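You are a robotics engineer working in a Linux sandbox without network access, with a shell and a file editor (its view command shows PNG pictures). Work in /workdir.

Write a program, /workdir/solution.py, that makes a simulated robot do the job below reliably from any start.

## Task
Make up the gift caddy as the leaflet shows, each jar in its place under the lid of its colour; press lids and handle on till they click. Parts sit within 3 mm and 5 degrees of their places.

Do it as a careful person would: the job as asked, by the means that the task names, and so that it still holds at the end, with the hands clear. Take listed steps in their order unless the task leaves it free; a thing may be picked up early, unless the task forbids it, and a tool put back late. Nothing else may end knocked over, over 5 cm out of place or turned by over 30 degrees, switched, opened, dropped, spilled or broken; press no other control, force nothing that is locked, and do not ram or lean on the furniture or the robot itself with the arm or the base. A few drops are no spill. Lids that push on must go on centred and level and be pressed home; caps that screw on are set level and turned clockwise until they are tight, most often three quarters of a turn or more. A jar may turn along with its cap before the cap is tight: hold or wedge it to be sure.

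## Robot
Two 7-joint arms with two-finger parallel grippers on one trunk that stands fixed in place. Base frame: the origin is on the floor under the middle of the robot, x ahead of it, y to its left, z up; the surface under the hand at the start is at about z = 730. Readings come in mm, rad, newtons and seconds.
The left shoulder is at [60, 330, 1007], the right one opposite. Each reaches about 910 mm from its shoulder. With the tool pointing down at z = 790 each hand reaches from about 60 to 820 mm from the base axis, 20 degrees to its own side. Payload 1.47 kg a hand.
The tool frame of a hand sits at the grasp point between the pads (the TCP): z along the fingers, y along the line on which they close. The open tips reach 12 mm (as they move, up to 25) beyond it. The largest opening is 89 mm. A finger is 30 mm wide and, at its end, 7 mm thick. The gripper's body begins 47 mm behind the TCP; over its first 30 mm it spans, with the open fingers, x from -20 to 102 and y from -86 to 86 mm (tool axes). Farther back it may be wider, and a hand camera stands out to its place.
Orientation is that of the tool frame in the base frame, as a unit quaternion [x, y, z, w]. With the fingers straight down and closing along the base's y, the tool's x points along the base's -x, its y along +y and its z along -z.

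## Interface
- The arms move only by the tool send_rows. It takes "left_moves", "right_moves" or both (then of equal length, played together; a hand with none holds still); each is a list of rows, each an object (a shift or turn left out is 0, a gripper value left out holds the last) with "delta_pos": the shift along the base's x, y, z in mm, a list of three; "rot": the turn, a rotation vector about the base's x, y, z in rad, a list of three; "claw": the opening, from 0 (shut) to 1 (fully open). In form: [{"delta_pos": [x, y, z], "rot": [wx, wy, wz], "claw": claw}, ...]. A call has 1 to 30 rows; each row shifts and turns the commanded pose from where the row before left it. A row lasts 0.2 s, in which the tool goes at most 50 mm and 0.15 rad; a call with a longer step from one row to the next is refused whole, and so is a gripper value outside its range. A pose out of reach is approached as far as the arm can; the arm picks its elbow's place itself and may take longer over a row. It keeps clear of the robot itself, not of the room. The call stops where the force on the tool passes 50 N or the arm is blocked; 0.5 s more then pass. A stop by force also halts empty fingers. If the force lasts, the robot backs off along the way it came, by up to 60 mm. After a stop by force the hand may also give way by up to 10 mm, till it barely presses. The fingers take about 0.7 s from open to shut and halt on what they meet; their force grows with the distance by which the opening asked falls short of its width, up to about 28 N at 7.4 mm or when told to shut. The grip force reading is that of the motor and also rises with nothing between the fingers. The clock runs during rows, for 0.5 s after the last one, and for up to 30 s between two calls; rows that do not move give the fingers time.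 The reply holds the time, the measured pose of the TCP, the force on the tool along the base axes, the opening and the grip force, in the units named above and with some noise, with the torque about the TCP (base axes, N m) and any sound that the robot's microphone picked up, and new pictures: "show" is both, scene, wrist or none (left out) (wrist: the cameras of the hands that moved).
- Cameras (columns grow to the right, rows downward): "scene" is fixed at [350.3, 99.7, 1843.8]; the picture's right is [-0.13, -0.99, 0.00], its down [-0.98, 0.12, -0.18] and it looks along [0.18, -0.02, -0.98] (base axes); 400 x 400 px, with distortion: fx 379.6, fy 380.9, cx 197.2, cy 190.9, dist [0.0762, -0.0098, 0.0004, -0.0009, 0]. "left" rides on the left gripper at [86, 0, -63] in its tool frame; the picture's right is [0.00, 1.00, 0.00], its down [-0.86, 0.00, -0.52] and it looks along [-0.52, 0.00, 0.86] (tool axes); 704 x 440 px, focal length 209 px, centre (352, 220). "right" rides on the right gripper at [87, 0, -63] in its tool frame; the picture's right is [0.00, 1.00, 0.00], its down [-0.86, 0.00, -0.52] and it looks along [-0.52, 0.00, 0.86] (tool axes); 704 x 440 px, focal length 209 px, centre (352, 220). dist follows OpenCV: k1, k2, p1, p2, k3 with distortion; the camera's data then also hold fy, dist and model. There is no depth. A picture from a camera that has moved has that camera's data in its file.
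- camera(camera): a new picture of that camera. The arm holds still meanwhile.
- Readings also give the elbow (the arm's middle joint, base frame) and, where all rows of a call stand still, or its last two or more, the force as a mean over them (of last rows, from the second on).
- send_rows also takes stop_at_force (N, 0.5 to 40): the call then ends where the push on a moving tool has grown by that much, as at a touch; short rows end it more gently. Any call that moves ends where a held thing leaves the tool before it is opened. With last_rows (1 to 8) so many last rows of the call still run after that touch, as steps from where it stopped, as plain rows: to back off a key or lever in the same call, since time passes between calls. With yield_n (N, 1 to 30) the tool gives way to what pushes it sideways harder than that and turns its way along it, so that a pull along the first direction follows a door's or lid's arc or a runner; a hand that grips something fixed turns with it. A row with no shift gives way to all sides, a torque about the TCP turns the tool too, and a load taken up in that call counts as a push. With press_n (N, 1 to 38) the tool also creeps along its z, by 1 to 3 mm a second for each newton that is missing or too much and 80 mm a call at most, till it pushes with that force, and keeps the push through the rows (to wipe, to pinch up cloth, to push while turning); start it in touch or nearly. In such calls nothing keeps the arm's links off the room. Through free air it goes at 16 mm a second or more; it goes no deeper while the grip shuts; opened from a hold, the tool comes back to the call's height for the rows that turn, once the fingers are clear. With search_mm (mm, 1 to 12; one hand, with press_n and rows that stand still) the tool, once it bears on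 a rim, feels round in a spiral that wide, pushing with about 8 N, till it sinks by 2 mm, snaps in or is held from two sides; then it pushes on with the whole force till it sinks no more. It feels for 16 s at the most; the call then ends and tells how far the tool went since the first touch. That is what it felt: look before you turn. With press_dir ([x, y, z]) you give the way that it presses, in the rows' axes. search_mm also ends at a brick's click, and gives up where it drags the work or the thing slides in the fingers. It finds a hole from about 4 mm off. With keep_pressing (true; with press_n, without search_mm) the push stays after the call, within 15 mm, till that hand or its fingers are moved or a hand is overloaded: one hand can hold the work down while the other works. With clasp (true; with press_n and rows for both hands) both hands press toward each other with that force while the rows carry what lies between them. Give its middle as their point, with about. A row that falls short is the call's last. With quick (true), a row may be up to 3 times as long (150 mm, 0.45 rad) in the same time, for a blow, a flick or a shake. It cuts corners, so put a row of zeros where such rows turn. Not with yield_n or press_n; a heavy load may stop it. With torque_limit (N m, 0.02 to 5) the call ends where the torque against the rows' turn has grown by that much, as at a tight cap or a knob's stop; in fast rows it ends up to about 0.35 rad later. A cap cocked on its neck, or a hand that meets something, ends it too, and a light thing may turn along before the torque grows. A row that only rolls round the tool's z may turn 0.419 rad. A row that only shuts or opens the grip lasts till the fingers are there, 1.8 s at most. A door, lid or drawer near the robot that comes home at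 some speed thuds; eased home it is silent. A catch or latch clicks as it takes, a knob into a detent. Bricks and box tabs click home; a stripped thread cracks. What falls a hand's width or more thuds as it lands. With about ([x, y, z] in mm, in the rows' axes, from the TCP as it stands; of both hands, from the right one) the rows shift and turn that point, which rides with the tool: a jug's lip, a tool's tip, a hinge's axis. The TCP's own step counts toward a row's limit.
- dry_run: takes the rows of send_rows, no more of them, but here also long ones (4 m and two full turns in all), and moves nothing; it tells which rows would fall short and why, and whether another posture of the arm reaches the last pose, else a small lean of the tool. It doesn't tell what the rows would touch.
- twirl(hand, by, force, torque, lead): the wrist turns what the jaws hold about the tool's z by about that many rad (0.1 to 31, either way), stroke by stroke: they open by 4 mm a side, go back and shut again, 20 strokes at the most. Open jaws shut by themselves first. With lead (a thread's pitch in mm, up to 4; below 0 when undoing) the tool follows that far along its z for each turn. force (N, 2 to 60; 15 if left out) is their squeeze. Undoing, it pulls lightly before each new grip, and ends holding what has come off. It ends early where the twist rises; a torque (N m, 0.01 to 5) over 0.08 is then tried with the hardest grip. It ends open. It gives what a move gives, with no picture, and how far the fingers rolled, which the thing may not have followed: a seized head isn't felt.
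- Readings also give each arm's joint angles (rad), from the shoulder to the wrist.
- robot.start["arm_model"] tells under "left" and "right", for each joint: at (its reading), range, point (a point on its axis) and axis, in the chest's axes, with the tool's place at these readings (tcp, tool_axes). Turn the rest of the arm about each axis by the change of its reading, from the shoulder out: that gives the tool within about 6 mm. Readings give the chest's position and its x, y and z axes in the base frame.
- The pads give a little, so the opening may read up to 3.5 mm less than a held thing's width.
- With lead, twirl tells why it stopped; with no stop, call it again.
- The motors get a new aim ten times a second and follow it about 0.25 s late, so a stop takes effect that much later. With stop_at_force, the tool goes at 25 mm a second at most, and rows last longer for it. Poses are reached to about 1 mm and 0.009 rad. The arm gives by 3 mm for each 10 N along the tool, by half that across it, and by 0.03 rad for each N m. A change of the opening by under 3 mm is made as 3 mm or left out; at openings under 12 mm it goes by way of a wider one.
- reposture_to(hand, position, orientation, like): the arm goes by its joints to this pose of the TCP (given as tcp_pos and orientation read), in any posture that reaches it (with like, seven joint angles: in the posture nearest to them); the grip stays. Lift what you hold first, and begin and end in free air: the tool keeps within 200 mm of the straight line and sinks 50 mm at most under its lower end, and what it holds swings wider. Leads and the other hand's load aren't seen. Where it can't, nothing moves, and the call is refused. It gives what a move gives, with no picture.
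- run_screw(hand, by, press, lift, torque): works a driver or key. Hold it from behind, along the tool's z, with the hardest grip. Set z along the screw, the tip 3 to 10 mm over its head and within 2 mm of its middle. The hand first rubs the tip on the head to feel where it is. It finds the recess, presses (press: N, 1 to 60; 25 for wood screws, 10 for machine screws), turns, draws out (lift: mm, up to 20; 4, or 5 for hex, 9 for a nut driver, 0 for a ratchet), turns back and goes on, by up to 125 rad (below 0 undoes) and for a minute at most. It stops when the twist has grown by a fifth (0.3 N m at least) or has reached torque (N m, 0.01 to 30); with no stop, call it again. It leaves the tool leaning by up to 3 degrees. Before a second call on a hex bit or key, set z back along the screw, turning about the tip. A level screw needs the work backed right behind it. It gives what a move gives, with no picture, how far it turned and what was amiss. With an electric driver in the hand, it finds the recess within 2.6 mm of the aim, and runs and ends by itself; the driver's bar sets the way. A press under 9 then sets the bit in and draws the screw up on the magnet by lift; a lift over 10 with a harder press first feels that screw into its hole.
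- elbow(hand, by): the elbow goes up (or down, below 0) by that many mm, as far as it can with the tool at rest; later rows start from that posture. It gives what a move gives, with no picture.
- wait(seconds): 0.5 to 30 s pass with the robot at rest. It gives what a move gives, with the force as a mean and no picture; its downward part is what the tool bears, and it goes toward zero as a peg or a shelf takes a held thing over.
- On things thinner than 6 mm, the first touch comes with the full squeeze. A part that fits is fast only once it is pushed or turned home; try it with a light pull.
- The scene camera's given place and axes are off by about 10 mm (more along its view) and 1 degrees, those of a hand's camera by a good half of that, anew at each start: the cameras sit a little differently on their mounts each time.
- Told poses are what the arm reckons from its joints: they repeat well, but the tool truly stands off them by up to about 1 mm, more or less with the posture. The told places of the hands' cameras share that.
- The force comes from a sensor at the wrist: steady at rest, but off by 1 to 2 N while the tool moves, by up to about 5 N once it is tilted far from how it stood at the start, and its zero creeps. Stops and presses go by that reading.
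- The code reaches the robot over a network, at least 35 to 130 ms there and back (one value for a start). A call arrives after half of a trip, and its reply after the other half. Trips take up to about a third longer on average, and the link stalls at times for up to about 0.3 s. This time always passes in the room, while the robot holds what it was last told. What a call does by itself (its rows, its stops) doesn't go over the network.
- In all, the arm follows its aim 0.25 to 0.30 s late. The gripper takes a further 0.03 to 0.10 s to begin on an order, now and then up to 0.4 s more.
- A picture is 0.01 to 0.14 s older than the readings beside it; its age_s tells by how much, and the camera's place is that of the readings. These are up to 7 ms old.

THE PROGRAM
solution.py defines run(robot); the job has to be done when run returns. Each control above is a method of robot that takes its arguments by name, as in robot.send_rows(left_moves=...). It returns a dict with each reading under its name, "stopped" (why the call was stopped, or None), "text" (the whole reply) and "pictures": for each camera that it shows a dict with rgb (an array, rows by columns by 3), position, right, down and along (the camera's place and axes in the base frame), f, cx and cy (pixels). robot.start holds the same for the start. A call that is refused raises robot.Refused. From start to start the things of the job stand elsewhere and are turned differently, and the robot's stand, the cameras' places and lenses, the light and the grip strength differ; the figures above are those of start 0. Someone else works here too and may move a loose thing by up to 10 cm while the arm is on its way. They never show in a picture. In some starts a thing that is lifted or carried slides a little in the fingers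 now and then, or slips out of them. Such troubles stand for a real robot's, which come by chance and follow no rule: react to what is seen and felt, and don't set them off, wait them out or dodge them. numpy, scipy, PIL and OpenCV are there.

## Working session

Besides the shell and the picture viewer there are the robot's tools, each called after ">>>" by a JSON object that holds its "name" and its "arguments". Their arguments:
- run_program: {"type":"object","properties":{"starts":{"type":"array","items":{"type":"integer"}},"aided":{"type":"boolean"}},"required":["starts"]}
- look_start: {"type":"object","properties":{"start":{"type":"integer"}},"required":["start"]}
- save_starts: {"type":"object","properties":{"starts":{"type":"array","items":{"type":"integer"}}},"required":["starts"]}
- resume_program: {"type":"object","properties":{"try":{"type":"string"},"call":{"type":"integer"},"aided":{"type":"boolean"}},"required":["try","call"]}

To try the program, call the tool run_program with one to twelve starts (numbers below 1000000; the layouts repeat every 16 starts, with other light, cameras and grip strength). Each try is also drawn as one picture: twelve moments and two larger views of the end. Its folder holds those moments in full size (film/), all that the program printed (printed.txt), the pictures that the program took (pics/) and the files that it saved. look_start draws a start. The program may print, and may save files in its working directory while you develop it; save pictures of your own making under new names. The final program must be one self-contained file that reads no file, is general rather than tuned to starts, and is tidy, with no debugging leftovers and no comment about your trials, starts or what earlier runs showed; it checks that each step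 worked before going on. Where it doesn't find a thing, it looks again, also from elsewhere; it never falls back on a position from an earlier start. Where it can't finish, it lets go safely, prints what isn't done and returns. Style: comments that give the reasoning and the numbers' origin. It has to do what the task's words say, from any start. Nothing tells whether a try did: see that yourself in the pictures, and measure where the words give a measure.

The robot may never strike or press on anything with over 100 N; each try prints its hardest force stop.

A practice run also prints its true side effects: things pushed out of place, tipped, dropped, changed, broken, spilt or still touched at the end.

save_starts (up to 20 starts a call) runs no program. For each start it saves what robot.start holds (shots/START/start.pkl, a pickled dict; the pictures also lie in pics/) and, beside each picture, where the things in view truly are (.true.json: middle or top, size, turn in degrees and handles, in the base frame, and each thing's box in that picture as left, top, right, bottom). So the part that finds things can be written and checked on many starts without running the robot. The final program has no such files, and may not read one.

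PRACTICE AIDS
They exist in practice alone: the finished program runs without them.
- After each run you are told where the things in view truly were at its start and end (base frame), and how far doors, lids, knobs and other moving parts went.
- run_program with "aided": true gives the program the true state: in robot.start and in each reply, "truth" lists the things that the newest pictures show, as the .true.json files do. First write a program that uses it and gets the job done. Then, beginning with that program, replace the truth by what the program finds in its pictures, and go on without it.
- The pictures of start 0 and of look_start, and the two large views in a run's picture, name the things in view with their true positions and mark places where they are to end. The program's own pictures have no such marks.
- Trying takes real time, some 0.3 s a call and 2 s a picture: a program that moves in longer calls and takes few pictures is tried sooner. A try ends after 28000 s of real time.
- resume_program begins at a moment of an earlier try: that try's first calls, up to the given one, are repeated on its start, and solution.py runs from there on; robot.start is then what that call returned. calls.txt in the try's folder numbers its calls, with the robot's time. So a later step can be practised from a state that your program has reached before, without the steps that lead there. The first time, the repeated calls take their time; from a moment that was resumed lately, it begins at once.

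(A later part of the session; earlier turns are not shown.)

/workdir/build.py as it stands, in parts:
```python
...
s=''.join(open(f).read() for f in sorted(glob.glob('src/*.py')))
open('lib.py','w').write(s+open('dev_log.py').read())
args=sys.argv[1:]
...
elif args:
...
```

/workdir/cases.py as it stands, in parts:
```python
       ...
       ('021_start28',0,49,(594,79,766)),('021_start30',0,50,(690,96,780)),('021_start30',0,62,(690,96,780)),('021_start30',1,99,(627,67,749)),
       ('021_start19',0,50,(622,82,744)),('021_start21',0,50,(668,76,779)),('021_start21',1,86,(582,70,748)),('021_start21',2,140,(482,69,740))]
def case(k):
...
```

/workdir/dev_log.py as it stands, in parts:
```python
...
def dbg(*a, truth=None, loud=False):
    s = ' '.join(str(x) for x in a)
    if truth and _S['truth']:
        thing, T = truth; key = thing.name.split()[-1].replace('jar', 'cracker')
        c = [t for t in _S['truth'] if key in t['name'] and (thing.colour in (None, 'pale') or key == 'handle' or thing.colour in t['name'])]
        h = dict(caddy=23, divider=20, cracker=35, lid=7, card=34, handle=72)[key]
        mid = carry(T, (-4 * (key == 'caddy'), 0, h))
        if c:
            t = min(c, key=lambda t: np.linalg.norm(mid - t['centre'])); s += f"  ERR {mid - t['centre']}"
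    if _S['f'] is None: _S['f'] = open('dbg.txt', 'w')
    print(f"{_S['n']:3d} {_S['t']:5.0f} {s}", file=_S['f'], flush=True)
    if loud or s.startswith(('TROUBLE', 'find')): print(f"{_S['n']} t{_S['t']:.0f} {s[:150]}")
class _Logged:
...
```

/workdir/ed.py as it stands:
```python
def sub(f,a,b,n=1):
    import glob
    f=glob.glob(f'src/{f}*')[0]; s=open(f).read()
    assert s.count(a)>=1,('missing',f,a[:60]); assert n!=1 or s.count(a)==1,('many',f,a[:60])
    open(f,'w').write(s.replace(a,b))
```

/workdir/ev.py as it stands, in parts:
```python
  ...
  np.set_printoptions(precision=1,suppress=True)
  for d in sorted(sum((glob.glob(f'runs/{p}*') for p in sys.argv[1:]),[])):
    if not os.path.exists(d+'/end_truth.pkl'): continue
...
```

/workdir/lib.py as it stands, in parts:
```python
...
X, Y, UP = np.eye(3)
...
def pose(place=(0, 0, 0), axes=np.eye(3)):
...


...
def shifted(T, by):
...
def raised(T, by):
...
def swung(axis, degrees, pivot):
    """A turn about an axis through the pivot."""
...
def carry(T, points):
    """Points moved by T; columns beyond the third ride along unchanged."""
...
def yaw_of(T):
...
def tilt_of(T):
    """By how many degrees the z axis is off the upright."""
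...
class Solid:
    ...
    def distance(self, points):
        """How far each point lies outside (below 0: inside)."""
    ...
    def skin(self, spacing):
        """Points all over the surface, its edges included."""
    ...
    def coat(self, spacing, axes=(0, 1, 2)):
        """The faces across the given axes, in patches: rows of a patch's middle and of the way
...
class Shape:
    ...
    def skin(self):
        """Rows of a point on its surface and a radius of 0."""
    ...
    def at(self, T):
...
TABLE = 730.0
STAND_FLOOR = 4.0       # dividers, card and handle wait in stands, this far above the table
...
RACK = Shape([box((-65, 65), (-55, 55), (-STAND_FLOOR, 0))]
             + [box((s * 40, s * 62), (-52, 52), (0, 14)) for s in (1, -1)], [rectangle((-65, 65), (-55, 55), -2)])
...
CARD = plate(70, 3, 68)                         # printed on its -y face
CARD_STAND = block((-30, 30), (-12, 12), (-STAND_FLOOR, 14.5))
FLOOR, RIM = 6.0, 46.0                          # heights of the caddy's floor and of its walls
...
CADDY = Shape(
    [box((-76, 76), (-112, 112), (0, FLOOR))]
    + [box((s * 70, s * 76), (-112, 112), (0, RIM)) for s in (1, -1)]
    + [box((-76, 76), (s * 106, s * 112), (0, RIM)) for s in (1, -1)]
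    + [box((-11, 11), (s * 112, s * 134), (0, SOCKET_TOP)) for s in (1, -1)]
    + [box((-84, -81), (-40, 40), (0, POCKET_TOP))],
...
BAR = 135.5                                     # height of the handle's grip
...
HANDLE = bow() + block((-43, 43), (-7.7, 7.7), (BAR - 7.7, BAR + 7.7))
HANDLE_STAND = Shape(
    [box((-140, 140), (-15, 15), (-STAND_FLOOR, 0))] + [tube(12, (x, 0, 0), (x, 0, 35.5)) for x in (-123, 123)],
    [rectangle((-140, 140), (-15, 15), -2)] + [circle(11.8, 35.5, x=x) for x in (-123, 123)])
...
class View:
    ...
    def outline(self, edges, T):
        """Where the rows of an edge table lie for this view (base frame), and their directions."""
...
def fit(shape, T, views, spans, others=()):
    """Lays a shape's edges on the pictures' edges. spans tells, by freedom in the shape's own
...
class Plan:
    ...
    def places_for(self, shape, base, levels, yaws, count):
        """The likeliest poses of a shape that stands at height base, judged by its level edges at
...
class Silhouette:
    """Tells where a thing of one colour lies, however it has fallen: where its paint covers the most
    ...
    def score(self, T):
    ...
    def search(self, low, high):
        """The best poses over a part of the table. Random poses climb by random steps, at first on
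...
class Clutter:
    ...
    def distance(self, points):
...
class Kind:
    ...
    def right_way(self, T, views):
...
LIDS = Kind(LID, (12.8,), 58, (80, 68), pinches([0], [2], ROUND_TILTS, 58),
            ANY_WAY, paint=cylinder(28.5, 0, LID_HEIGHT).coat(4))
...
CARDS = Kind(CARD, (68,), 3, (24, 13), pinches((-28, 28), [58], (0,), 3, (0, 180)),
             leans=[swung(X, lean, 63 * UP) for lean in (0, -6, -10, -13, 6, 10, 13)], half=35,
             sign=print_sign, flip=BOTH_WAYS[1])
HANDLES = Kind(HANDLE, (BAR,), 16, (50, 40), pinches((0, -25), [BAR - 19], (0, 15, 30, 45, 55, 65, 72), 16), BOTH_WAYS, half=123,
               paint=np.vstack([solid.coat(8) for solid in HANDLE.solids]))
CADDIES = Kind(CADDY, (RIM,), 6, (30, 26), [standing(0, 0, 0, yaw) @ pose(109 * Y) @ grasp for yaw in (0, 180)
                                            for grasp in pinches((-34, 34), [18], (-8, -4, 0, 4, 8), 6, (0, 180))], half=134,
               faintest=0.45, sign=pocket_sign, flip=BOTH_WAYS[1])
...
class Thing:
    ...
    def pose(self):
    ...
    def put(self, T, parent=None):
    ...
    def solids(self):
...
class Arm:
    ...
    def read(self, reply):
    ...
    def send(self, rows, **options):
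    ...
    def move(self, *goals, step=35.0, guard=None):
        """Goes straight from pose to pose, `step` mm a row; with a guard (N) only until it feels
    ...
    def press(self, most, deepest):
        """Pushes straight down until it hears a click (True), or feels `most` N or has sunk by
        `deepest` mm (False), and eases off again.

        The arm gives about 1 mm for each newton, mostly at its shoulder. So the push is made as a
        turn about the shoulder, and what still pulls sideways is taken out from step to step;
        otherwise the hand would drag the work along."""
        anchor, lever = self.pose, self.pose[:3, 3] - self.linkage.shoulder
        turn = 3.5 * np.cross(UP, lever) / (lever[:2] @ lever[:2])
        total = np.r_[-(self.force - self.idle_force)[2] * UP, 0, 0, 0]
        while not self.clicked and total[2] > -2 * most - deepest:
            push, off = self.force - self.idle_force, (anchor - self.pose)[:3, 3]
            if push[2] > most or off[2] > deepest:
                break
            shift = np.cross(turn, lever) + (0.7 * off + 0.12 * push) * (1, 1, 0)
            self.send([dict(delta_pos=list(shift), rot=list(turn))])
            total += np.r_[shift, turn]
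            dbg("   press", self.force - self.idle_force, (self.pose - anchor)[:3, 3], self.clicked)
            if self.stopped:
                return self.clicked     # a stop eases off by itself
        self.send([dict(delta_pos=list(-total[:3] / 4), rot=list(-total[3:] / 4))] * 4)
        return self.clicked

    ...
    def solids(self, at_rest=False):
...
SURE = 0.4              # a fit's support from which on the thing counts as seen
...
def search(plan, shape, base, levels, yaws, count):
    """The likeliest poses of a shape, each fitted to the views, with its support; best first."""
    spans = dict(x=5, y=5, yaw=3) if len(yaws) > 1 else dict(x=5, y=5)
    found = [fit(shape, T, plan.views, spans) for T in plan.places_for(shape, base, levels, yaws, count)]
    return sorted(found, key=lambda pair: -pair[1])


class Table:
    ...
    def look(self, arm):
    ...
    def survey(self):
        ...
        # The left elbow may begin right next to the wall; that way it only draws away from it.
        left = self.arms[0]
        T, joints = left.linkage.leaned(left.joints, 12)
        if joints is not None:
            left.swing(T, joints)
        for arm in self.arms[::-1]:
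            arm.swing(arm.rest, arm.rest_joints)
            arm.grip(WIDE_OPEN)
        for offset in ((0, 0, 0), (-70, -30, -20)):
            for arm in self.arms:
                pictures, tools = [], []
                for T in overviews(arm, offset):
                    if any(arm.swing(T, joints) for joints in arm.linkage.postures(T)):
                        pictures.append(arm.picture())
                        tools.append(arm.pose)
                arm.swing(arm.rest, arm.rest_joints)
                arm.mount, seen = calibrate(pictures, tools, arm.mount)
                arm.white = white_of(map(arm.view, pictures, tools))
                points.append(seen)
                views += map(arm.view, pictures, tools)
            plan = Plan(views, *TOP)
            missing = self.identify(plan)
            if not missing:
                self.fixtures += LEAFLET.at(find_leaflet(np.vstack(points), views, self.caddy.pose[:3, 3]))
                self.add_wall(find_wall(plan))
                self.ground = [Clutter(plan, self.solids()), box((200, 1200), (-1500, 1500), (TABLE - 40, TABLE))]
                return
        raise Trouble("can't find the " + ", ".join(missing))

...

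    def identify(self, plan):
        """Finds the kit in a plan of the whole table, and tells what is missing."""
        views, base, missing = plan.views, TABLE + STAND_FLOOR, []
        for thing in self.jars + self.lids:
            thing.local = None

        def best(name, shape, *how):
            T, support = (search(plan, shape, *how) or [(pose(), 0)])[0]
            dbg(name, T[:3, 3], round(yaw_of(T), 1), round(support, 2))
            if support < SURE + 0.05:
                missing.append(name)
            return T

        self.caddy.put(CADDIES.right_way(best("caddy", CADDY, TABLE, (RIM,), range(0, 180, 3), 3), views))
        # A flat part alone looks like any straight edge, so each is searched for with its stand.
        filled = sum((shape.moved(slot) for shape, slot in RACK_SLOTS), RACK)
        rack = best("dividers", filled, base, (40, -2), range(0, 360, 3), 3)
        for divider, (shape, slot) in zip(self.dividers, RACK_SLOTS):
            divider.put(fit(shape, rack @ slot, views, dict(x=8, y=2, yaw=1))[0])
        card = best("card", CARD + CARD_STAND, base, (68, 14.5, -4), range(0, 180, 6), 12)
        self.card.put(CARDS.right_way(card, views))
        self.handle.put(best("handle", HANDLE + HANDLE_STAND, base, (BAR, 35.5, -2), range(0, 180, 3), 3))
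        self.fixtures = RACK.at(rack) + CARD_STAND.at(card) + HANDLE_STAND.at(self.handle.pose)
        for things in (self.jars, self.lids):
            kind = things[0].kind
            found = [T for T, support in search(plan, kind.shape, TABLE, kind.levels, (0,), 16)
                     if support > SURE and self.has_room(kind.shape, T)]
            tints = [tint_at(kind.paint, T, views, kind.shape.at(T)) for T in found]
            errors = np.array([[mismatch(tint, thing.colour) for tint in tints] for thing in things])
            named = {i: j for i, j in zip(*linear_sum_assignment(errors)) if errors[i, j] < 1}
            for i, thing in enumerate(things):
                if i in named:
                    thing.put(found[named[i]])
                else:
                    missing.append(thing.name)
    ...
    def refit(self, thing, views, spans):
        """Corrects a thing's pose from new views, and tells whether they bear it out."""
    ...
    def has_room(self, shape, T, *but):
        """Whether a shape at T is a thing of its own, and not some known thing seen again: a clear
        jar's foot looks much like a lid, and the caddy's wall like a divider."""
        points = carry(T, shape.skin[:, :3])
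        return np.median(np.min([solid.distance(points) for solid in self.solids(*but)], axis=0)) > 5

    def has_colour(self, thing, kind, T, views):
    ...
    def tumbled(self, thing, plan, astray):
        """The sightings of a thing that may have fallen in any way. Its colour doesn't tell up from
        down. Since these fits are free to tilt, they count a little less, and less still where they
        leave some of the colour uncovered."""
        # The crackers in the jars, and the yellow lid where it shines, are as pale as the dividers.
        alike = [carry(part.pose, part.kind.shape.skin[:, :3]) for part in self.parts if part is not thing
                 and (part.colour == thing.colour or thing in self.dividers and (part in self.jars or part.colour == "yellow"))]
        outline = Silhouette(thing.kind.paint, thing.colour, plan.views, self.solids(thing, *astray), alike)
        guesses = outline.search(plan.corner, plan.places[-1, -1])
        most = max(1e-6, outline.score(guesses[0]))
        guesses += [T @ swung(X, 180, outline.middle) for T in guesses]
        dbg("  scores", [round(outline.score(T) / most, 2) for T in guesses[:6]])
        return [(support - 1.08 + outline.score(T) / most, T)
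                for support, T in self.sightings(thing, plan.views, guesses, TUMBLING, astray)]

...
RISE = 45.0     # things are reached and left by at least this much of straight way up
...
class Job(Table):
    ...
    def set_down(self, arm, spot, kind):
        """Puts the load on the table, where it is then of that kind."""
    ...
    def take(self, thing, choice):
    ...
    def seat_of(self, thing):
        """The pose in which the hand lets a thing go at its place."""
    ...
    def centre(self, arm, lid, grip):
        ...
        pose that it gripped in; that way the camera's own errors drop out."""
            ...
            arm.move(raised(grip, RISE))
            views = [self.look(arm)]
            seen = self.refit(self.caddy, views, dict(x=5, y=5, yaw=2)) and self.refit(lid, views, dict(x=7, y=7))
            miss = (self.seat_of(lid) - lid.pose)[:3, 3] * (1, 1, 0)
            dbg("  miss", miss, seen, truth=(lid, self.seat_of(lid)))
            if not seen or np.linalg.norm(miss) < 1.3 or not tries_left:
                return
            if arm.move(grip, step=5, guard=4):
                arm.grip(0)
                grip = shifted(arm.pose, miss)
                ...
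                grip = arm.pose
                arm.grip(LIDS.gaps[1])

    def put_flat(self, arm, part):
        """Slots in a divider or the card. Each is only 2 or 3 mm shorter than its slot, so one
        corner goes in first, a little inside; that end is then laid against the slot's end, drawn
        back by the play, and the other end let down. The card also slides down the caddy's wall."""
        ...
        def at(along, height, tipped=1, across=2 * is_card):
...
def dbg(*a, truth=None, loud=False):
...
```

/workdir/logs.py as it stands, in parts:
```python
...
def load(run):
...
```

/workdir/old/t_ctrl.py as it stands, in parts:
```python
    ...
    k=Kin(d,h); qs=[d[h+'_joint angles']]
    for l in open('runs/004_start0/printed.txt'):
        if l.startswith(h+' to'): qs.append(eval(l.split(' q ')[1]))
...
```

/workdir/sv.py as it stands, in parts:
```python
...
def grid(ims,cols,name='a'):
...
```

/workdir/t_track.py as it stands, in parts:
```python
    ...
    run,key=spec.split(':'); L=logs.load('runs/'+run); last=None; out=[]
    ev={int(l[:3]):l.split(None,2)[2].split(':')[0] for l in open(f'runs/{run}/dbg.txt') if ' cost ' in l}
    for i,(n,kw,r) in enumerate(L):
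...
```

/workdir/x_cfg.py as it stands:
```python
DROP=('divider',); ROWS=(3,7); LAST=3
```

View /workdir/v/a.png

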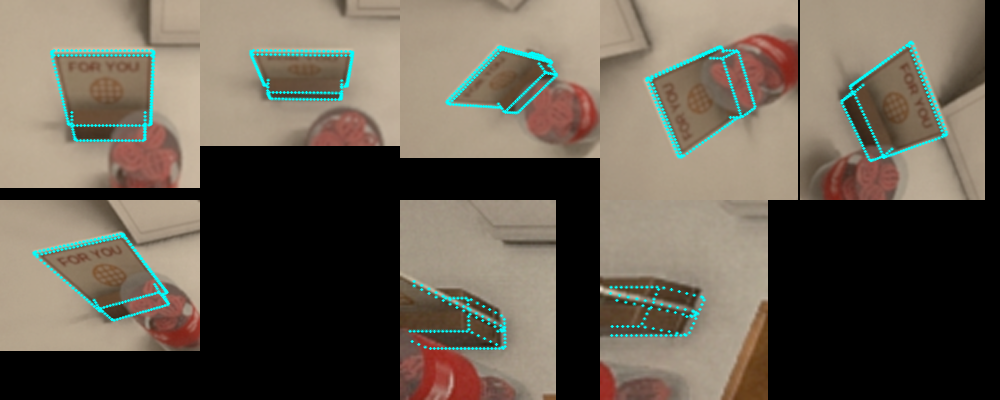

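```bash
cd /workdir && cat > tmp/e5.py <<'E'
from ed import sub
sub('75','''    """The likeliest poses of a shape, each fitted to the views, with its support; best first."""
    spans = dict(x=5, y=5, yaw=3) if len(yaws) > 1 else dict(x=5, y=5)
    found = [fit(shape, T, plan.views, spans) for T in plan.places_for(shape, base, levels, yaws, count)]
    return sorted(found, key=lambda pair: -pair[1])
''','''    """The likeliest poses of a shape, each fitted to the views, with its support."""
    spans = dict(x=5, y=5, yaw=3) if len(yaws) > 1 else dict(x=5, y=5)
    return [fit(shape, T, plan.views, spans) for T in plan.places_for(shape, base, levels, yaws, count)]
''')
sub('75','''        for offset in ((0, 0, 0), (-70, -30, -20)):
''','''        # What is still faint after a second round will be seen from nearer before it is gripped.
        for offset, least in (((0, 0, 0), SURE + 0.04), ((-70, -30, -20), SURE - 0.06)):
''')
sub('75','self.identify(plan)','self.identify(plan, least)')
sub('75','''    def identify(self, plan):
        """Finds the kit in a plan of the whole table, and tells what is missing."""
        views, base, missing = plan.views, TABLE + STAND_FLOOR, []
        for thing in self.jars + self.lids:
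            thing.local = None

        def best(name, shape, *how):
            T, support = (search(plan, shape, *how) or [(pose(), 0)])[0]
            dbg(name, T[:3, 3], round(yaw_of(T), 1), round(support, 2))
            if support < SURE + 0.05:
                missing.append(name)
            return T

        self.caddy.put(CADDIES.right_way(best("caddy", CADDY, TABLE, (RIM,), range(0, 180, 3), 3), views))
''','''    def identify(self, plan, least):
        """Finds the kit in a plan of the whole table, and tells what lacks the least support."""
        views, base, missing = plan.views, TABLE + STAND_FLOOR, []
        for thing in self.parts:
            thing.local = None

        def best(name, found):
            T, support = max(found, key=lambda pair: pair[1], default=(pose(), 0))
            dbg(name, T[:3, 3], round(yaw_of(T), 1), round(support, 2))
            if support < least:
                missing.append(name)
            return T

        self.caddy.put(CADDIES.right_way(best("caddy", search(plan, CADDY, TABLE, (RIM,), range(0, 180, 3), 3)), views))
''')
sub('75','best("dividers", filled, base, (40, -2), range(0, 360, 3), 3)','best("dividers", search(plan, filled, base, (40, -2), range(0, 360, 3), 3))')
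sub('75','''        card = best("card", CARD + CARD_STAND, base, (68, 14.5, -4), range(0, 180, 6), 12)
        self.card.put(CARDS.right_way(card, views))
        self.handle.put(best("handle", HANDLE + HANDLE_STAND, base, (BAR, 35.5, -2), range(0, 180, 3), 3))
        self.fixtures = RACK.at(rack) + CARD_STAND.at(card) + HANDLE_STAND.at(self.handle.pose)
''','''        self.handle.put(best("handle", search(plan, HANDLE + HANDLE_STAND, base, (BAR, 35.5, -2), range(0, 180, 3), 3)))
        self.fixtures = RACK.at(rack) + HANDLE_STAND.at(self.handle.pose)
        # The card has play in its stand, so it is fitted once more by itself.
        stands = search(plan, CARD + CARD_STAND, base, (68, 14.5, -4), range(0, 180, 6), 12)
        card = best("card", [fit(CARD, T, views, dict(x=3, y=3), CARD_STAND.at(T)) for T, _ in stands if self.has_room(CARD, T)])
        self.card.put(CARDS.right_way(card, views))
        self.fixtures += CARD_STAND.at(card)
''')
sub('75','if support > SURE and self.has_room(kind.shape, T)]','if support > least and self.has_room(kind.shape, T)]')
sub('75','''        """Whether a shape at T is a thing of its own, and not some known thing seen again: a clear
        jar's foot looks much like a lid, and the caddy's wall like a divider."""
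        points = carry(T, shape.skin[:, :3])
        return np.median(np.min([solid.distance(points) for solid in self.solids(*but)], axis=0)) > 5
''','''        """Whether a shape at T rests on something and is a thing of its own, not some known thing
        seen again: a clear jar's foot looks much like a lid, and the caddy's wall like a divider."""
        points = carry(T, shape.skin[:, :3])
        gaps = np.min([solid.distance(points) for solid in self.solids(*but)], axis=0)
        return np.median(gaps) > 5 and min(gaps.min(), points[:, 2].min() - TABLE) < 10
''')
sub('75','''        """The sightings of a thing that may have fallen in any way. Its colour doesn't tell up from
        down. Since these fits are free to tilt, they count a little less, and less still where they
        leave some of the colour uncovered."""''','''        """The sightings of a thing that may have fallen in any way. Since these fits are free to
        tilt, they count a little less, and less still where they leave some of the colour uncovered."""''')
sub('75','''        guesses += [T @ swung(X, 180, outline.middle) for T in guesses]
        dbg("  scores", [round(outline.score(T) / most, 2) for T in guesses[:6]])
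''','''        dbg("  scores", np.round([100 * outline.score(T) / most for T in guesses]))
        # The colour doesn't tell up from down, nor where the handle's legs are. A jar won't land on its mouth.
        rolls = range(0, 360, 10) if thing is self.handle else (0, 180)
        guesses = [T @ swung(X, roll, outline.middle) for T in guesses[:12 // len(rolls) or 1] for roll in rolls]
        guesses = [T for T in guesses if thing not in self.jars or tilt_of(T) < 135]
''')
sub('65','''               paint=np.vstack([solid.coat(8) for solid in HANDLE.solids]))''','''               paint=HANDLE.solids[-1].coat(4))''')
sub('70','''        self.send([dict(delta_pos=list(-total[:3] / 4), rot=list(-total[3:] / 4))] * 4)
''','''        # The hand stays as deep as it has sunk, or it would lift the work.
        total[2] += max(0, (anchor - self.pose)[2, 3] - 1)
        self.send([dict(delta_pos=list(-total[:3] / 4), rot=list(-total[3:] / 4))] * 4)
''')
sub('90','''            views = [self.look(arm)]
            seen = self.refit(self.caddy, views, dict(x=5, y=5, yaw=2)) and self.refit(lid, views, dict(x=7, y=7))
            miss = (self.seat_of(lid) - lid.pose)[:3, 3] * (1, 1, 0)
            dbg("  miss", miss, seen, truth=(lid, self.seat_of(lid)))
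            if not seen or np.linalg.norm(miss) < 1.3 or not tries_left:
                return
            if arm.move(grip, step=5, guard=4):
''','''            left_at, views = lid.pose, [self.look(arm)]
            seen = self.refit(self.caddy, views, dict(x=5, y=5, yaw=2)) and self.refit(lid, views, dict(x=9, y=9))
            miss, sprung = ((T - lid.pose)[:3, 3] * (1, 1, 0) for T in (self.seat_of(lid), left_at))
            dbg("  miss", miss, seen, truth=(lid, self.seat_of(lid)))
            if not seen or np.linalg.norm(miss) < 1.3 or not tries_left:
                break
            if np.linalg.norm(sprung) > 3:
                grip = shifted(grip, -sprung)
            if arm.move(raised(grip, RISE - 10), grip, step=5, guard=4):
''')
sub('90','''                arm.grip(LIDS.gaps[1])

''','''                arm.grip(LIDS.gaps[1])
        if np.linalg.norm(miss) > 3:
            print(f"The {lid.name} stands {np.linalg.norm(miss):.0f} mm off its place.")

''')
E
PYTHONPATH=. python tmp/e5.py; python build.py; sed -i "s/('021_start21',2,140,(482,69,740))\]/('021_start21',2,140,(482,69,740)),\n       ('022_start28',16,405,(660,-230,735)),('022_start25',4,128,(762,537,765))]/" cases.py
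python t_loc.py 13 > tmp/o1 2>&1 & python t_loc.py 14 2 3 > tmp/o2 2>&1; wait; cat tmp/o1 tmp/o2 | cut -c1-250
```

```text
13 True 14s [  5.8 128.  -58. ] 12 38  [10. 10.  99.  69.  66.  66.] .51 .53 .34 .38 .31 .27 .28 .29 .41 .41 .46 .34 .35 .39 .38 .32 .28 .41 .43 .33 .32 .34 .37 .42 .41 .43 .59 .57 .55 .43 .38 .32 .41 .38 .42 .47  [.0 .06 .06 .09 .1 .11 .15 .23 .25 .
14 True 4s [0.1 0.3 0. ] 0 9 .55  [10. 10.  99.  99.  99.  99.] .57 .59 .59 .58 .59 .59  [.44 .45 .45 .46 .46 .46 .55]
2 True 6s [-0.7  0.7 -2.7] 87 15 .05  [10. 10.  99.  99.  99.  99.] .75 .78 .74 .78 .73 .77 .74 .73 .74 .7 .76 .73  [.62 .64 .65 .65 .65 .65 .66 .67 .67 .68 .69 .7]
3 True 8s [-1.4  2.5  1.3] 92 21 .11 .12 .17 .16 .13 .19 .14  [10. 10.  99.  99.  99.  99.] .69 .68 .68 .67 .71 .71 .67 .67 .71 .71 .66 .66  [.56 .56 .56 .56 .57 .57 .57 .58 .61 .62 .62 .62]
```

```bash
cd /workdir && cat > t_tmp.py <<'E'
from cases import *
J,V,th,c=case(13); last=th.pose[:3,3]
alike = [carry(part.pose, part.kind.shape.skin[:, :3]) for part in J.parts if part is not th and part.colour == th.colour]
S=Silhouette(th.kind.paint,'red',V,J.solids(th),alike); G=S.search(last[:2]-250,last[:2]+250)
for T in G: print(carry(T,BAR*UP),T[:3,0].round(2),S.score(T))
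ims=[]
for v,m in zip(V,S.maps):
    im=v.rgb.copy(); im[m[...,0]>.5]=(255,0,255); ims.append(cv2.resize(im,None,fx=.7,fy=.7))
ims.append(cv2.resize(V[1].rgb,None,fx=.7,fy=.7))
grid(ims,2)
E
python t_tmp.py
```

```text
[ 664.6 -114.7  740. ] [ 1.   0.1 -0. ] 0.02269232372453115
[ 664.7 -114.7  739.7] [ 1.   0.1 -0. ] 0.022639293405739745
[ 666.1 -114.5  739.8] [ 1.   0.1 -0. ] 0.02259244562923024
[ 666.3 -114.5  739.4] [ 1.   0.1 -0. ] 0.02257264875244651
[ 666.6 -114.6  739.8] [ 1.   0.1 -0. ] 0.0225215266063445
[ 671.7 -519.2  801.3] [0.5 0.4 0.8] 0.0150188322989534
```

View /workdir/v/a.png

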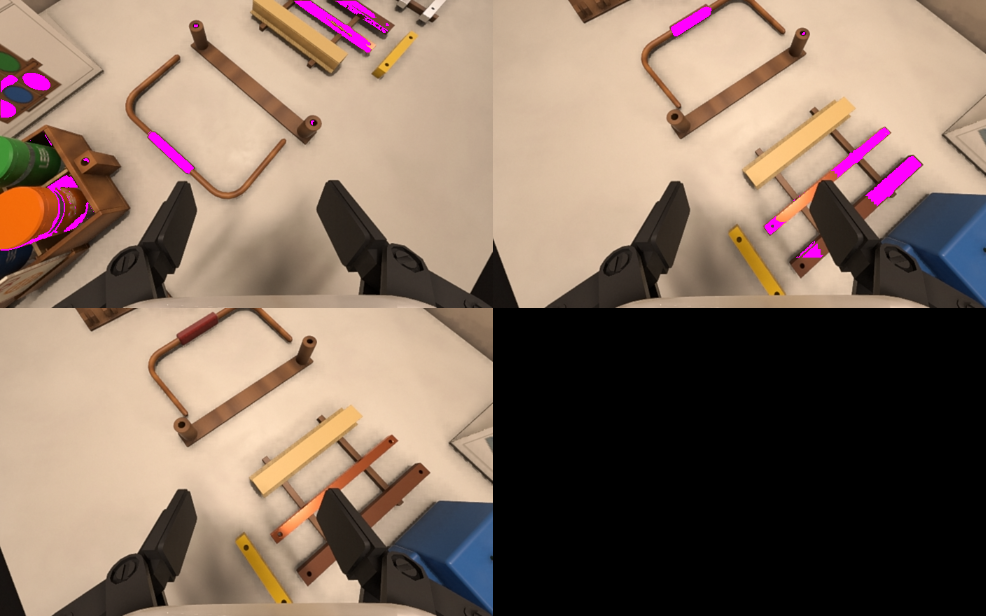

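```bash
cd /workdir && cat > tmp/e5.py <<'E'
from ed import sub
sub('75','''        return np.median(gaps) > 5 and min(gaps.min(), points[:, 2].min() - TABLE) < 10
''','''        height = points[:, 2].min() - TABLE
        return np.median(gaps) > 5 and height > -12 and min(gaps.min(), height) < 10
''')
E
PYTHONPATH=. python tmp/e5.py; python build.py; sed -i "s/('022_start28',16,405,/('022_start28',16,(399,402,405),/" cases.py; python - <<'E'
import logs
L=logs.load('/workdir/runs/022_start28'); print([i for i in range(394,410) if isinstance(L[i][2],dict) and L[i][2].get('pictures')])
E
```

```text
[399, 401, 405, 407, 409]
```

```bash
cd /workdir && sed -i "s/(399,402,405),(660,-230,735)/(399,401,405),(665,-180,735)/" cases.py; python t_loc.py 13 | cut -c1-300; python t_up.py 13 -v | cut -c1-170
```

```text
13 True 11s [3.8 1.8 0.5] 89 21  [10. 10. 10. 10. 10.  99.] .34 .4 .34 .33 .19 .31 .31 .32 .32 .42 .38 .29 .32 .32 .38 .44 .6 .6 .36  [.15 .28 .33 .33 .37]
13 022_start28 handle 89
      handle: right cost 34.2 tilt 45 x -38 yaw 0 -> 84 [ 0.9 -0.3 -0.   2.2 -0.8  0.9  1.4]
      handle: left cost 35.3 tilt 45 x -13 yaw 0 -> -96 [ 0.9 -0.2 -0.   2.2 -0.8  0.8  1.3]
      handle: right cost 34.6 tilt 2 x -25 yaw 3 -> 30 [0.3 0.8 0.  1.3 0.  1.  0.3]
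  take handle right at [ 689.9 -113.7  757.1] lean 2 grasp [-25.   20.2 135.5] [ 0.  0. -1.] -> [540.  40. 900.] -150 1s
  travel right [ 571.7   35.  1035.5]
      handle: left cost 36.8 tilt 45 x -38 yaw 30 -> -96 [ 1.   0.1 -0.2  1.8 -0.8  1.2  1.7]
      handle: left cost 36.8 tilt 45 x -38 yaw 30 -> -96 [ 1.   0.1 -0.2  1.8 -0.8  1.2  1.7]
  take handle left at [ 507.2   21.1 1044.9] lean 45 grasp [-37.9   0.  144.9] [-0. -1.  0.] -> [735.6  86.9 740. ] -96 3s
  put handle
  3s
```

```bash
cd /workdir && python - <<'E'
s=open('dev_log.py').read()
s=s.replace("if loud or s.startswith(('TROUBLE', 'find')): print","if s.startswith('cpu'): print")
open('dev_log.py','w').write(s)
E
cat > tl.py <<'E'
"""tl.py RUN: troubles in short"""
import glob,sys,re
for d in sorted(sum((glob.glob(f'runs/{p}*') for p in sys.argv[1:]),[])):
    out=[]
    for l in open(d+'/dbg.txt'):
        m=re.match(r'\s*(\d+)\s+(\d+)\s+(.*)',l)
        if not m: continue
        n,t,s=m.groups()
        if s.startswith('TROUBLE') and 'slipped' not in s: out.append(f'{n}:'+s[8:].replace('the ',''))
        elif 'slipped' in s: out.append(f'\n   {n}:SLIP '+s[12:].split(' slipped')[0])
        elif s.startswith('found'): out.append('F'+re.sub(r'\s+',' ',s[5:]))
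        elif s.startswith(('shove','REFUSED','aside')): out.append(f'{n}:'+s[:20])
        elif s.startswith('[stop]') and not re.search('held thing|the force on|has grown',s): out.append(f'{n}:'+s[:90])
        elif 'SLID' in s and 'hand 2' in s: out.append(f'{n}:slid')
    p=open(d+'/printed.txt').read().strip().split('\n')
    print(d[5:],'; '.join(out).replace('; \n','\n'),'|',*[x[:90] for x in p])
E
cat > tmp/e5.py <<'E'
from ed import sub
sub('90','''                thing.lost = False
                return
''','''                dbg("found", thing.name, round(tilt_of(thing.pose)), thing.pose[:3, 3].round(), truth=(thing, thing.pose))
                thing.lost = False
                return
''')
sub('90','''                    self.take(thing, choice)
                    self.set_down(choice.arm, choice.goal, kind)''','''                    dbg("aside", thing.name)
                    self.take(thing, choice)
                    self.set_down(choice.arm, choice.goal, kind)''')
E
PYTHONPATH=. python tmp/e5.py; echo "DROP=('jar',); ROWS=(3,9); LAST=9" > x_cfg.py; python build.py dev x_drop.py x_cfg.py
```

```text
(no output)
```

>>> {"name": "run_program", "arguments": {"starts": [20,25,33,34,35], "aided": true}}

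```text
start 20: the program ran to its end; ended at 610 s after 243 calls; force stops 1, the hardest at 50 N; side effects: none; picture: runs/023_start20/film.png
truly, at the start (base frame, mm): gift caddy middle [720.0, 28.0, 753.0], turned -90.0 degrees; long divider middle [590.0, 30.0, 754.0], turned -90.0 degrees; short divider middle [510.0, 30.0, 754.0], turned -90.0 degrees; short divider middle [550.0, 30.0, 754.0], turned -90.0 degrees; red cracker jar middle [747.0, 245.0, 765.0], turned 90.0 degrees; yellow cracker jar middle [650.0, 224.0, 765.0], turned -166.0 degrees; green cracker jar middle [694.0, 361.0, 765.0], turned 23.0 degrees; pink cracker jar middle [420.0, 126.0, 765.0], turned -140.0 degrees; blue cracker jar middle [603.0, 333.0, 765.0], turned 117.0 degrees; orange cracker jar middle [457.0, 234.0, 765.0], turned 142.0 degrees; gift card middle [810.0, 275.0, 768.0], turned -90.0 degrees; red jar lid middle [429.0, 14.0, 737.0], turned 160.0 degrees; yellow jar lid middle [760.0, -206.0, 737.0], turned -22.0 degrees; green jar lid middle [516.0, -142.0, 737.0], turned -119.0 degrees; pink jar lid middle [341.0, -133.0, 737.0], turned -175.0 degrees; blue jar lid middle [672.0, -172.0, 737.0], turned 78.0 degrees
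truly, at the end (base frame, mm): gift caddy middle [717.0, 31.0, 753.0], turned -91.0 degrees; long divider middle [721.0, 30.0, 756.0], turned -90.0 degrees; short divider middle [721.0, -5.0, 756.0], turned 180.0 degrees; short divider middle [721.0, 66.0, 756.0], turned -1.0 degrees; red cracker jar middle [757.0, 102.0, 771.0], turned -86.0 degrees; yellow cracker jar middle [430.0, -94.0, 765.0], turned -28.0 degrees; green cracker jar middle [694.0, 361.0, 765.0], turned 23.0 degrees; pink cracker jar middle [420.0, 126.0, 765.0], turned -140.0 degrees; blue cracker jar middle [603.0, 333.0, 765.0], turned 117.0 degrees; orange cracker jar middle [379.0, 324.0, 765.0], turned 123.0 degrees; gift card middle [810.0, 275.0, 768.0], turned -90.0 degrees; red jar lid middle [429.0, 14.0, 737.0], turned 160.0 degrees; yellow jar lid middle [760.0, -206.0, 737.0], turned -22.0 degrees; green jar lid middle [516.0, -142.0, 737.0], turned -119.0 degrees; pink jar lid middle [341.0, -133.0, 737.0], turned -175.0 degrees; blue jar lid middle [672.0, -172.0, 737.0], turned 78.0 degrees
Stopped: the yellow jar has been moved. Not in place: yellow jar, green jar, pink jar, blue jar, orange jar, red lid, yellow lid, green lid, pink lid, blue lid, orange lid, card, handle.
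243 t610 cpu 242

start 25: the program ran to its end; ended at 563 s after 232 calls; force stops 0; side effects: none; picture: runs/023_start25/film.png
truly, at the start (base frame, mm): gift caddy middle [737.0, 179.0, 753.0], turned -97.0 degrees; long divider middle [590.0, 180.0, 754.0], turned -90.0 degrees; short divider middle [510.0, 180.0, 754.0], turned -90.0 degrees; short divider middle [550.0, 180.0, 754.0], turned -90.0 degrees; red cracker jar middle [397.0, 261.0, 765.0], turned 0.0 degrees; yellow cracker jar middle [710.0, 534.0, 765.0], turned 124.0 degrees; green cracker jar middle [859.0, 512.0, 765.0], turned 79.0 degrees; pink cracker jar middle [577.0, 481.0, 765.0], turned 89.0 degrees; blue cracker jar middle [520.0, 363.0, 765.0], turned -21.0 degrees; orange cracker jar middle [689.0, 382.0, 765.0], turned -6.0 degrees; gift card middle [810.0, 425.0, 768.0], turned -90.0 degrees; red jar lid middle [563.0, -35.0, 737.0], turned 126.0 degrees; yellow jar lid middle [827.0, -58.0, 737.0], turned 18.0 degrees; green jar lid middle [537.0, 58.0, 737.0], turned -107.0 degrees; pink jar lid middle [370.0, 106.0, 737.0], turned 13.0 degrees; blue jar lid middle [695.0, -24.0, 737.0], turned -94.0 degrees
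truly, at the end (base frame, mm): gift caddy middle [734.0, 181.0, 753.0], turned -97.0 degrees; long divider middle [738.0, 180.0, 756.0], turned -97.0 degrees; short divider middle [734.0, 145.0, 756.0], turned -7.0 degrees; short divider middle [743.0, 216.0, 756.0], turned -7.0 degrees; red cracker jar middle [783.0, 248.0, 771.0], turned -133.0 degrees; yellow cracker jar middle [436.0, 241.0, 765.0], turned -95.0 degrees; green cracker jar middle [859.0, 512.0, 765.0], turned 79.0 degrees; pink cracker jar middle [577.0, 481.0, 765.0], turned 89.0 degrees; blue cracker jar middle [520.0, 363.0, 765.0], turned -21.0 degrees; orange cracker jar middle [689.0, 382.0, 765.0], turned -6.0 degrees; gift card middle [810.0, 425.0, 768.0], turned -90.0 degrees; red jar lid middle [563.0, -35.0, 737.0], turned 126.0 degrees; yellow jar lid middle [827.0, -58.0, 737.0], turned 18.0 degrees; green jar lid middle [537.0, 58.0, 737.0], turned -107.0 degrees; pink jar lid middle [370.0, 106.0, 737.0], turned 13.0 degrees; blue jar lid middle [695.0, -24.0, 737.0], turned -94.0 degrees
Stopped: can't find the yellow jar. Not in place: yellow jar, green jar, pink jar, blue jar, orange jar, red lid, yellow lid, green lid, pink lid, blue lid, orange lid, card, handle.
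232 t563 cpu 99

start 33: the program ran to its end; ended at 262 s after 121 calls; force stops 0; side effects: none; picture: runs/023_start33/film.png
truly, at the start (base frame, mm): gift caddy middle [732.0, 98.0, 753.0], turned -100.0 degrees; long divider middle [590.0, 80.0, 754.0], turned -90.0 degrees; short divider middle [510.0, 80.0, 754.0], turned -90.0 degrees; short divider middle [550.0, 80.0, 754.0], turned -90.0 degrees; red cracker jar middle [879.0, 427.0, 765.0], turned 43.0 degrees; yellow cracker jar middle [732.0, 437.0, 765.0], turned -165.0 degrees; green cracker jar middle [565.0, 259.0, 765.0], turned -34.0 degrees; pink cracker jar middle [427.0, 251.0, 765.0], turned 176.0 degrees; blue cracker jar middle [623.0, 368.0, 765.0], turned 138.0 degrees; orange cracker jar middle [523.0, 385.0, 765.0], turned -31.0 degrees; gift card middle [810.0, 325.0, 768.0], turned -90.0 degrees; red jar lid middle [464.0, -176.0, 737.0], turned -158.0 degrees; yellow jar lid middle [583.0, -216.0, 737.0], turned 41.0 degrees; green jar lid middle [423.0, 170.0, 737.0], turned -13.0 degrees; pink jar lid middle [442.0, 78.0, 737.0], turned -85.0 degrees; blue jar lid middle [622.0, -111.0, 737.0], turned 149.0 degrees
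truly, at the end (base frame, mm): gift caddy middle [731.0, 99.0, 753.0], turned -100.0 degrees; long divider middle [735.0, 98.0, 756.0], turned -100.0 degrees; short divider middle [729.0, 63.0, 756.0], turned -10.0 degrees; short divider middle [741.0, 134.0, 756.0], turned -10.0 degrees; red cracker jar middle [839.0, 401.0, 757.0], turned -27.0 degrees; yellow cracker jar middle [709.0, 401.0, 765.0], turned -173.0 degrees; green cracker jar middle [565.0, 259.0, 765.0], turned -34.0 degrees; pink cracker jar middle [427.0, 251.0, 765.0], turned 176.0 degrees; blue cracker jar middle [623.0, 368.0, 765.0], turned 138.0 degrees; orange cracker jar middle [523.0, 385.0, 765.0], turned -31.0 degrees; gift card middle [810.0, 325.0, 768.0], turned -90.0 degrees; red jar lid middle [464.0, -176.0, 737.0], turned -158.0 degrees; yellow jar lid middle [583.0, -216.0, 737.0], turned 41.0 degrees; green jar lid middle [423.0, 170.0, 737.0], turned -13.0 degrees; pink jar lid middle [442.0, 78.0, 737.0], turned -85.0 degrees; blue jar lid middle [622.0, -111.0, 737.0], turned 149.0 degrees
Stopped: the left hand didn't get there: stopped (left hand): the held thing left the tool; the commanded pose is now the measured one. Not in place: red jar, yellow jar, green jar, pink jar, blue jar, orange jar, red lid, yellow lid, green lid, pink lid, blue lid, orange lid, card, handle.
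121 t262 cpu 36

start 34: the program ran to its end; ended at 516 s after 208 calls; force stops 0; side effects: none; picture: runs/023_start34/film.png
truly, at the start (base frame, mm): gift caddy middle [728.0, 65.0, 753.0], turned 77.0 degrees; long divider middle [590.0, 30.0, 754.0], turned -90.0 degrees; short divider middle [510.0, 30.0, 754.0], turned -90.0 degrees; short divider middle [550.0, 30.0, 754.0], turned -90.0 degrees; red cracker jar middle [443.0, 281.0, 765.0], turned 153.0 degrees; yellow cracker jar middle [681.0, 279.0, 765.0], turned 38.0 degrees; green cracker jar middle [388.0, 385.0, 765.0], turned 70.0 degrees; pink cracker jar middle [383.0, 114.0, 765.0], turned 168.0 degrees; blue cracker jar middle [567.0, 217.0, 765.0], turned 82.0 degrees; orange cracker jar middle [567.0, 388.0, 765.0], turned 28.0 degrees; gift card middle [810.0, 275.0, 768.0], turned -90.0 degrees; red jar lid middle [620.0, -411.0, 737.0], turned -90.0 degrees; yellow jar lid middle [348.0, -103.0, 737.0], turned -143.0 degrees; green jar lid middle [724.0, -396.0, 737.0], turned -96.0 degrees; pink jar lid middle [840.0, -275.0, 737.0], turned -7.0 degrees; blue jar lid middle [801.0, -164.0, 737.0], turned 121.0 degrees
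truly, at the end (base frame, mm): gift caddy middle [701.0, 70.0, 753.0], turned -98.0 degrees; long divider middle [706.0, 69.0, 756.0], turned -98.0 degrees; short divider middle [700.0, 34.0, 756.0], turned -8.0 degrees; short divider middle [711.0, 105.0, 756.0], turned -8.0 degrees; red cracker jar middle [740.0, 436.0, 757.0], turned -95.0 degrees; yellow cracker jar middle [614.0, 344.0, 757.0], turned 99.0 degrees; green cracker jar middle [388.0, 385.0, 765.0], turned 70.0 degrees; pink cracker jar middle [383.0, 114.0, 765.0], turned 168.0 degrees; blue cracker jar middle [548.0, 210.0, 765.0], turned 96.0 degrees; orange cracker jar middle [567.0, 388.0, 765.0], turned 28.0 degrees; gift card middle [810.0, 275.0, 768.0], turned -90.0 degrees; red jar lid middle [620.0, -411.0, 737.0], turned -90.0 degrees; yellow jar lid middle [348.0, -103.0, 737.0], turned -143.0 degrees; green jar lid middle [724.0, -396.0, 737.0], turned -96.0 degrees; pink jar lid middle [840.0, -275.0, 737.0], turned -7.0 degrees; blue jar lid middle [801.0, -164.0, 737.0], turned 121.0 degrees
Stopped: can't find the red jar. Not in place: red jar, yellow jar, green jar, pink jar, blue jar, orange jar, red lid, yellow lid, green lid, pink lid, blue lid, orange lid, card, handle.
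208 t516 cpu 132

start 35: the program ran to its end; ended at 266 s after 115 calls; force stops 0; side effects: none; picture: runs/023_start35/film.png
truly, at the start (base frame, mm): gift caddy middle [713.0, 96.0, 753.0], turned -91.0 degrees; long divider middle [590.0, 80.0, 754.0], turned -90.0 degrees; short divider middle [510.0, 80.0, 754.0], turned -90.0 degrees; short divider middle [550.0, 80.0, 754.0], turned -90.0 degrees; red cracker jar middle [891.0, 326.0, 765.0], turned 104.0 degrees; yellow cracker jar middle [447.0, 117.0, 765.0], turned -30.0 degrees; green cracker jar middle [578.0, 252.0, 765.0], turned -165.0 degrees; pink cracker jar middle [475.0, 241.0, 765.0], turned -175.0 degrees; blue cracker jar middle [713.0, 400.0, 765.0], turned -92.0 degrees; orange cracker jar middle [486.0, 381.0, 765.0], turned -46.0 degrees; gift card middle [810.0, 325.0, 768.0], turned -90.0 degrees; red jar lid middle [353.0, -148.0, 737.0], turned 5.0 degrees; yellow jar lid middle [455.0, -99.0, 737.0], turned -161.0 degrees; green jar lid middle [428.0, 24.0, 737.0], turned -127.0 degrees; pink jar lid middle [640.0, -353.0, 737.0], turned -21.0 degrees; blue jar lid middle [614.0, -119.0, 737.0], turned -86.0 degrees
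truly, at the end (base frame, mm): gift caddy middle [709.0, 100.0, 753.0], turned -91.0 degrees; long divider middle [713.0, 100.0, 756.0], turned -91.0 degrees; short divider middle [713.0, 64.0, 756.0], turned -1.0 degrees; short divider middle [714.0, 136.0, 756.0], turned -2.0 degrees; red cracker jar middle [1034.0, 317.0, 757.0], turned -169.0 degrees; yellow cracker jar middle [447.0, 117.0, 765.0], turned -30.0 degrees; green cracker jar middle [578.0, 252.0, 765.0], turned -165.0 degrees; pink cracker jar middle [475.0, 241.0, 765.0], turned -175.0 degrees; blue cracker jar middle [713.0, 400.0, 765.0], turned -92.0 degrees; orange cracker jar middle [486.0, 381.0, 765.0], turned -46.0 degrees; gift card middle [810.0, 325.0, 768.0], turned -90.0 degrees; red jar lid middle [353.0, -148.0, 737.0], turned 5.0 degrees; yellow jar lid middle [455.0, -99.0, 737.0], turned -161.0 degrees; green jar lid middle [428.0, 24.0, 737.0], turned -127.0 degrees; pink jar lid middle [640.0, -353.0, 737.0], turned -21.0 degrees; blue jar lid middle [614.0, -119.0, 737.0], turned -86.0 degrees
Stopped: no hand can set the red jar upright. Not in place: red jar, yellow jar, green jar, pink jar, blue jar, orange jar, red lid, yellow lid, green lid, pink lid, blue lid, orange lid, card, handle.
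115 t266 cpu 49
```

```bash
cd /workdir; python tl.py 023 | cut -c1-700
```

```text
023_start20 
   107:SLIP red jar; F red jar 90 [ 715. 204. 756.] ERR [-0.5 -0.8 -0.3]; 114:aside yellow jar
   122:SLIP yellow jar; F yellow jar 90 [ 567. 92. 758.] ERR [ -1.9 -16.7 0.4]; 129:aside red jar; 143:aside orange jar
   152:SLIP orange jar; F orange jar 0 [ 379. 324. 730.] ERR [-0.3 -0.4 -0. ]; 199:yellow jar has been moved; F yellow jar 0 [430. -94. 730.] ERR [-0.3 0. 0. ]; 209:yellow jar has been moved; F yellow jar 0 [430. -94. 730.] ERR [ 0.1 0.3 0. ]; 217:yellow jar has been moved; F yellow jar 0 [430. -93. 730.] ERR [-0.2 0.5 0. ]; 225:yellow jar has been moved; F yellow jar 0 [430. -94. 730.] ERR [-0.2 0. -0. ]; 233:yellow jar has been moved; F yellow jar 0 [430. -93. 730.] ERR [-0.3 0.6 0. ]; 241:yellow jar has been moved | Stopped: the yellow jar has been moved. Not in place: yellow jar, green jar, pink jar, blu 243 t610 cpu 242
023_start25 
   106:SLIP red jar; F red jar 90 [ 515. 252. 755.] ERR [-0.2 -0.7 -0.5]; 111:aside red jar
   159:SLIP yellow jar; F yellow jar 92 [ 736. 566. 759.] ERR [ 2.8 18.3 0.1]; 164:aside yellow jar; 196:yellow jar has been moved | Stopped: can't find the yellow jar. Not in place: yellow jar, green jar, pink jar, blue ja 232 t563 cpu 99
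023_start33 
   103:SLIP red jar; F red jar 90 [ 862. 447. 758.] ERR [ 7.6 14.6 0.5]; 108:aside yellow jar
   118:SLIP yellow jar | Stopped: the left hand didn't get there: stopped (left hand): the held thing left the tool 121 t262 cpu 36
023_start34 
   131:SLIP red jar; F red jar 90 [ 607. 252. 757.] ERR [-0.9 0.7 0.2]; 152:aside yellow jar
   160:SLIP yellow jar; F yellow jar 90 [ 650. 351. 756.] ERR [ 1.4 1.3 -1.4]; 167:aside red jar; 170:red jar has been moved | Stopped: can't find the red jar. Not in place: red jar, yellow jar, green jar, pink jar, b 208 t516 cpu 132
023_start35 
   106:SLIP red jar; F red jar 90 [ 1026. 352. 757.] ERR [-0.9 0.9 -0.4]; 113:no hand can set red jar upright | Stopped: no hand can set the red jar upright. Not in place: red jar, yellow jar, green jar 115 t266 cpu 49
```

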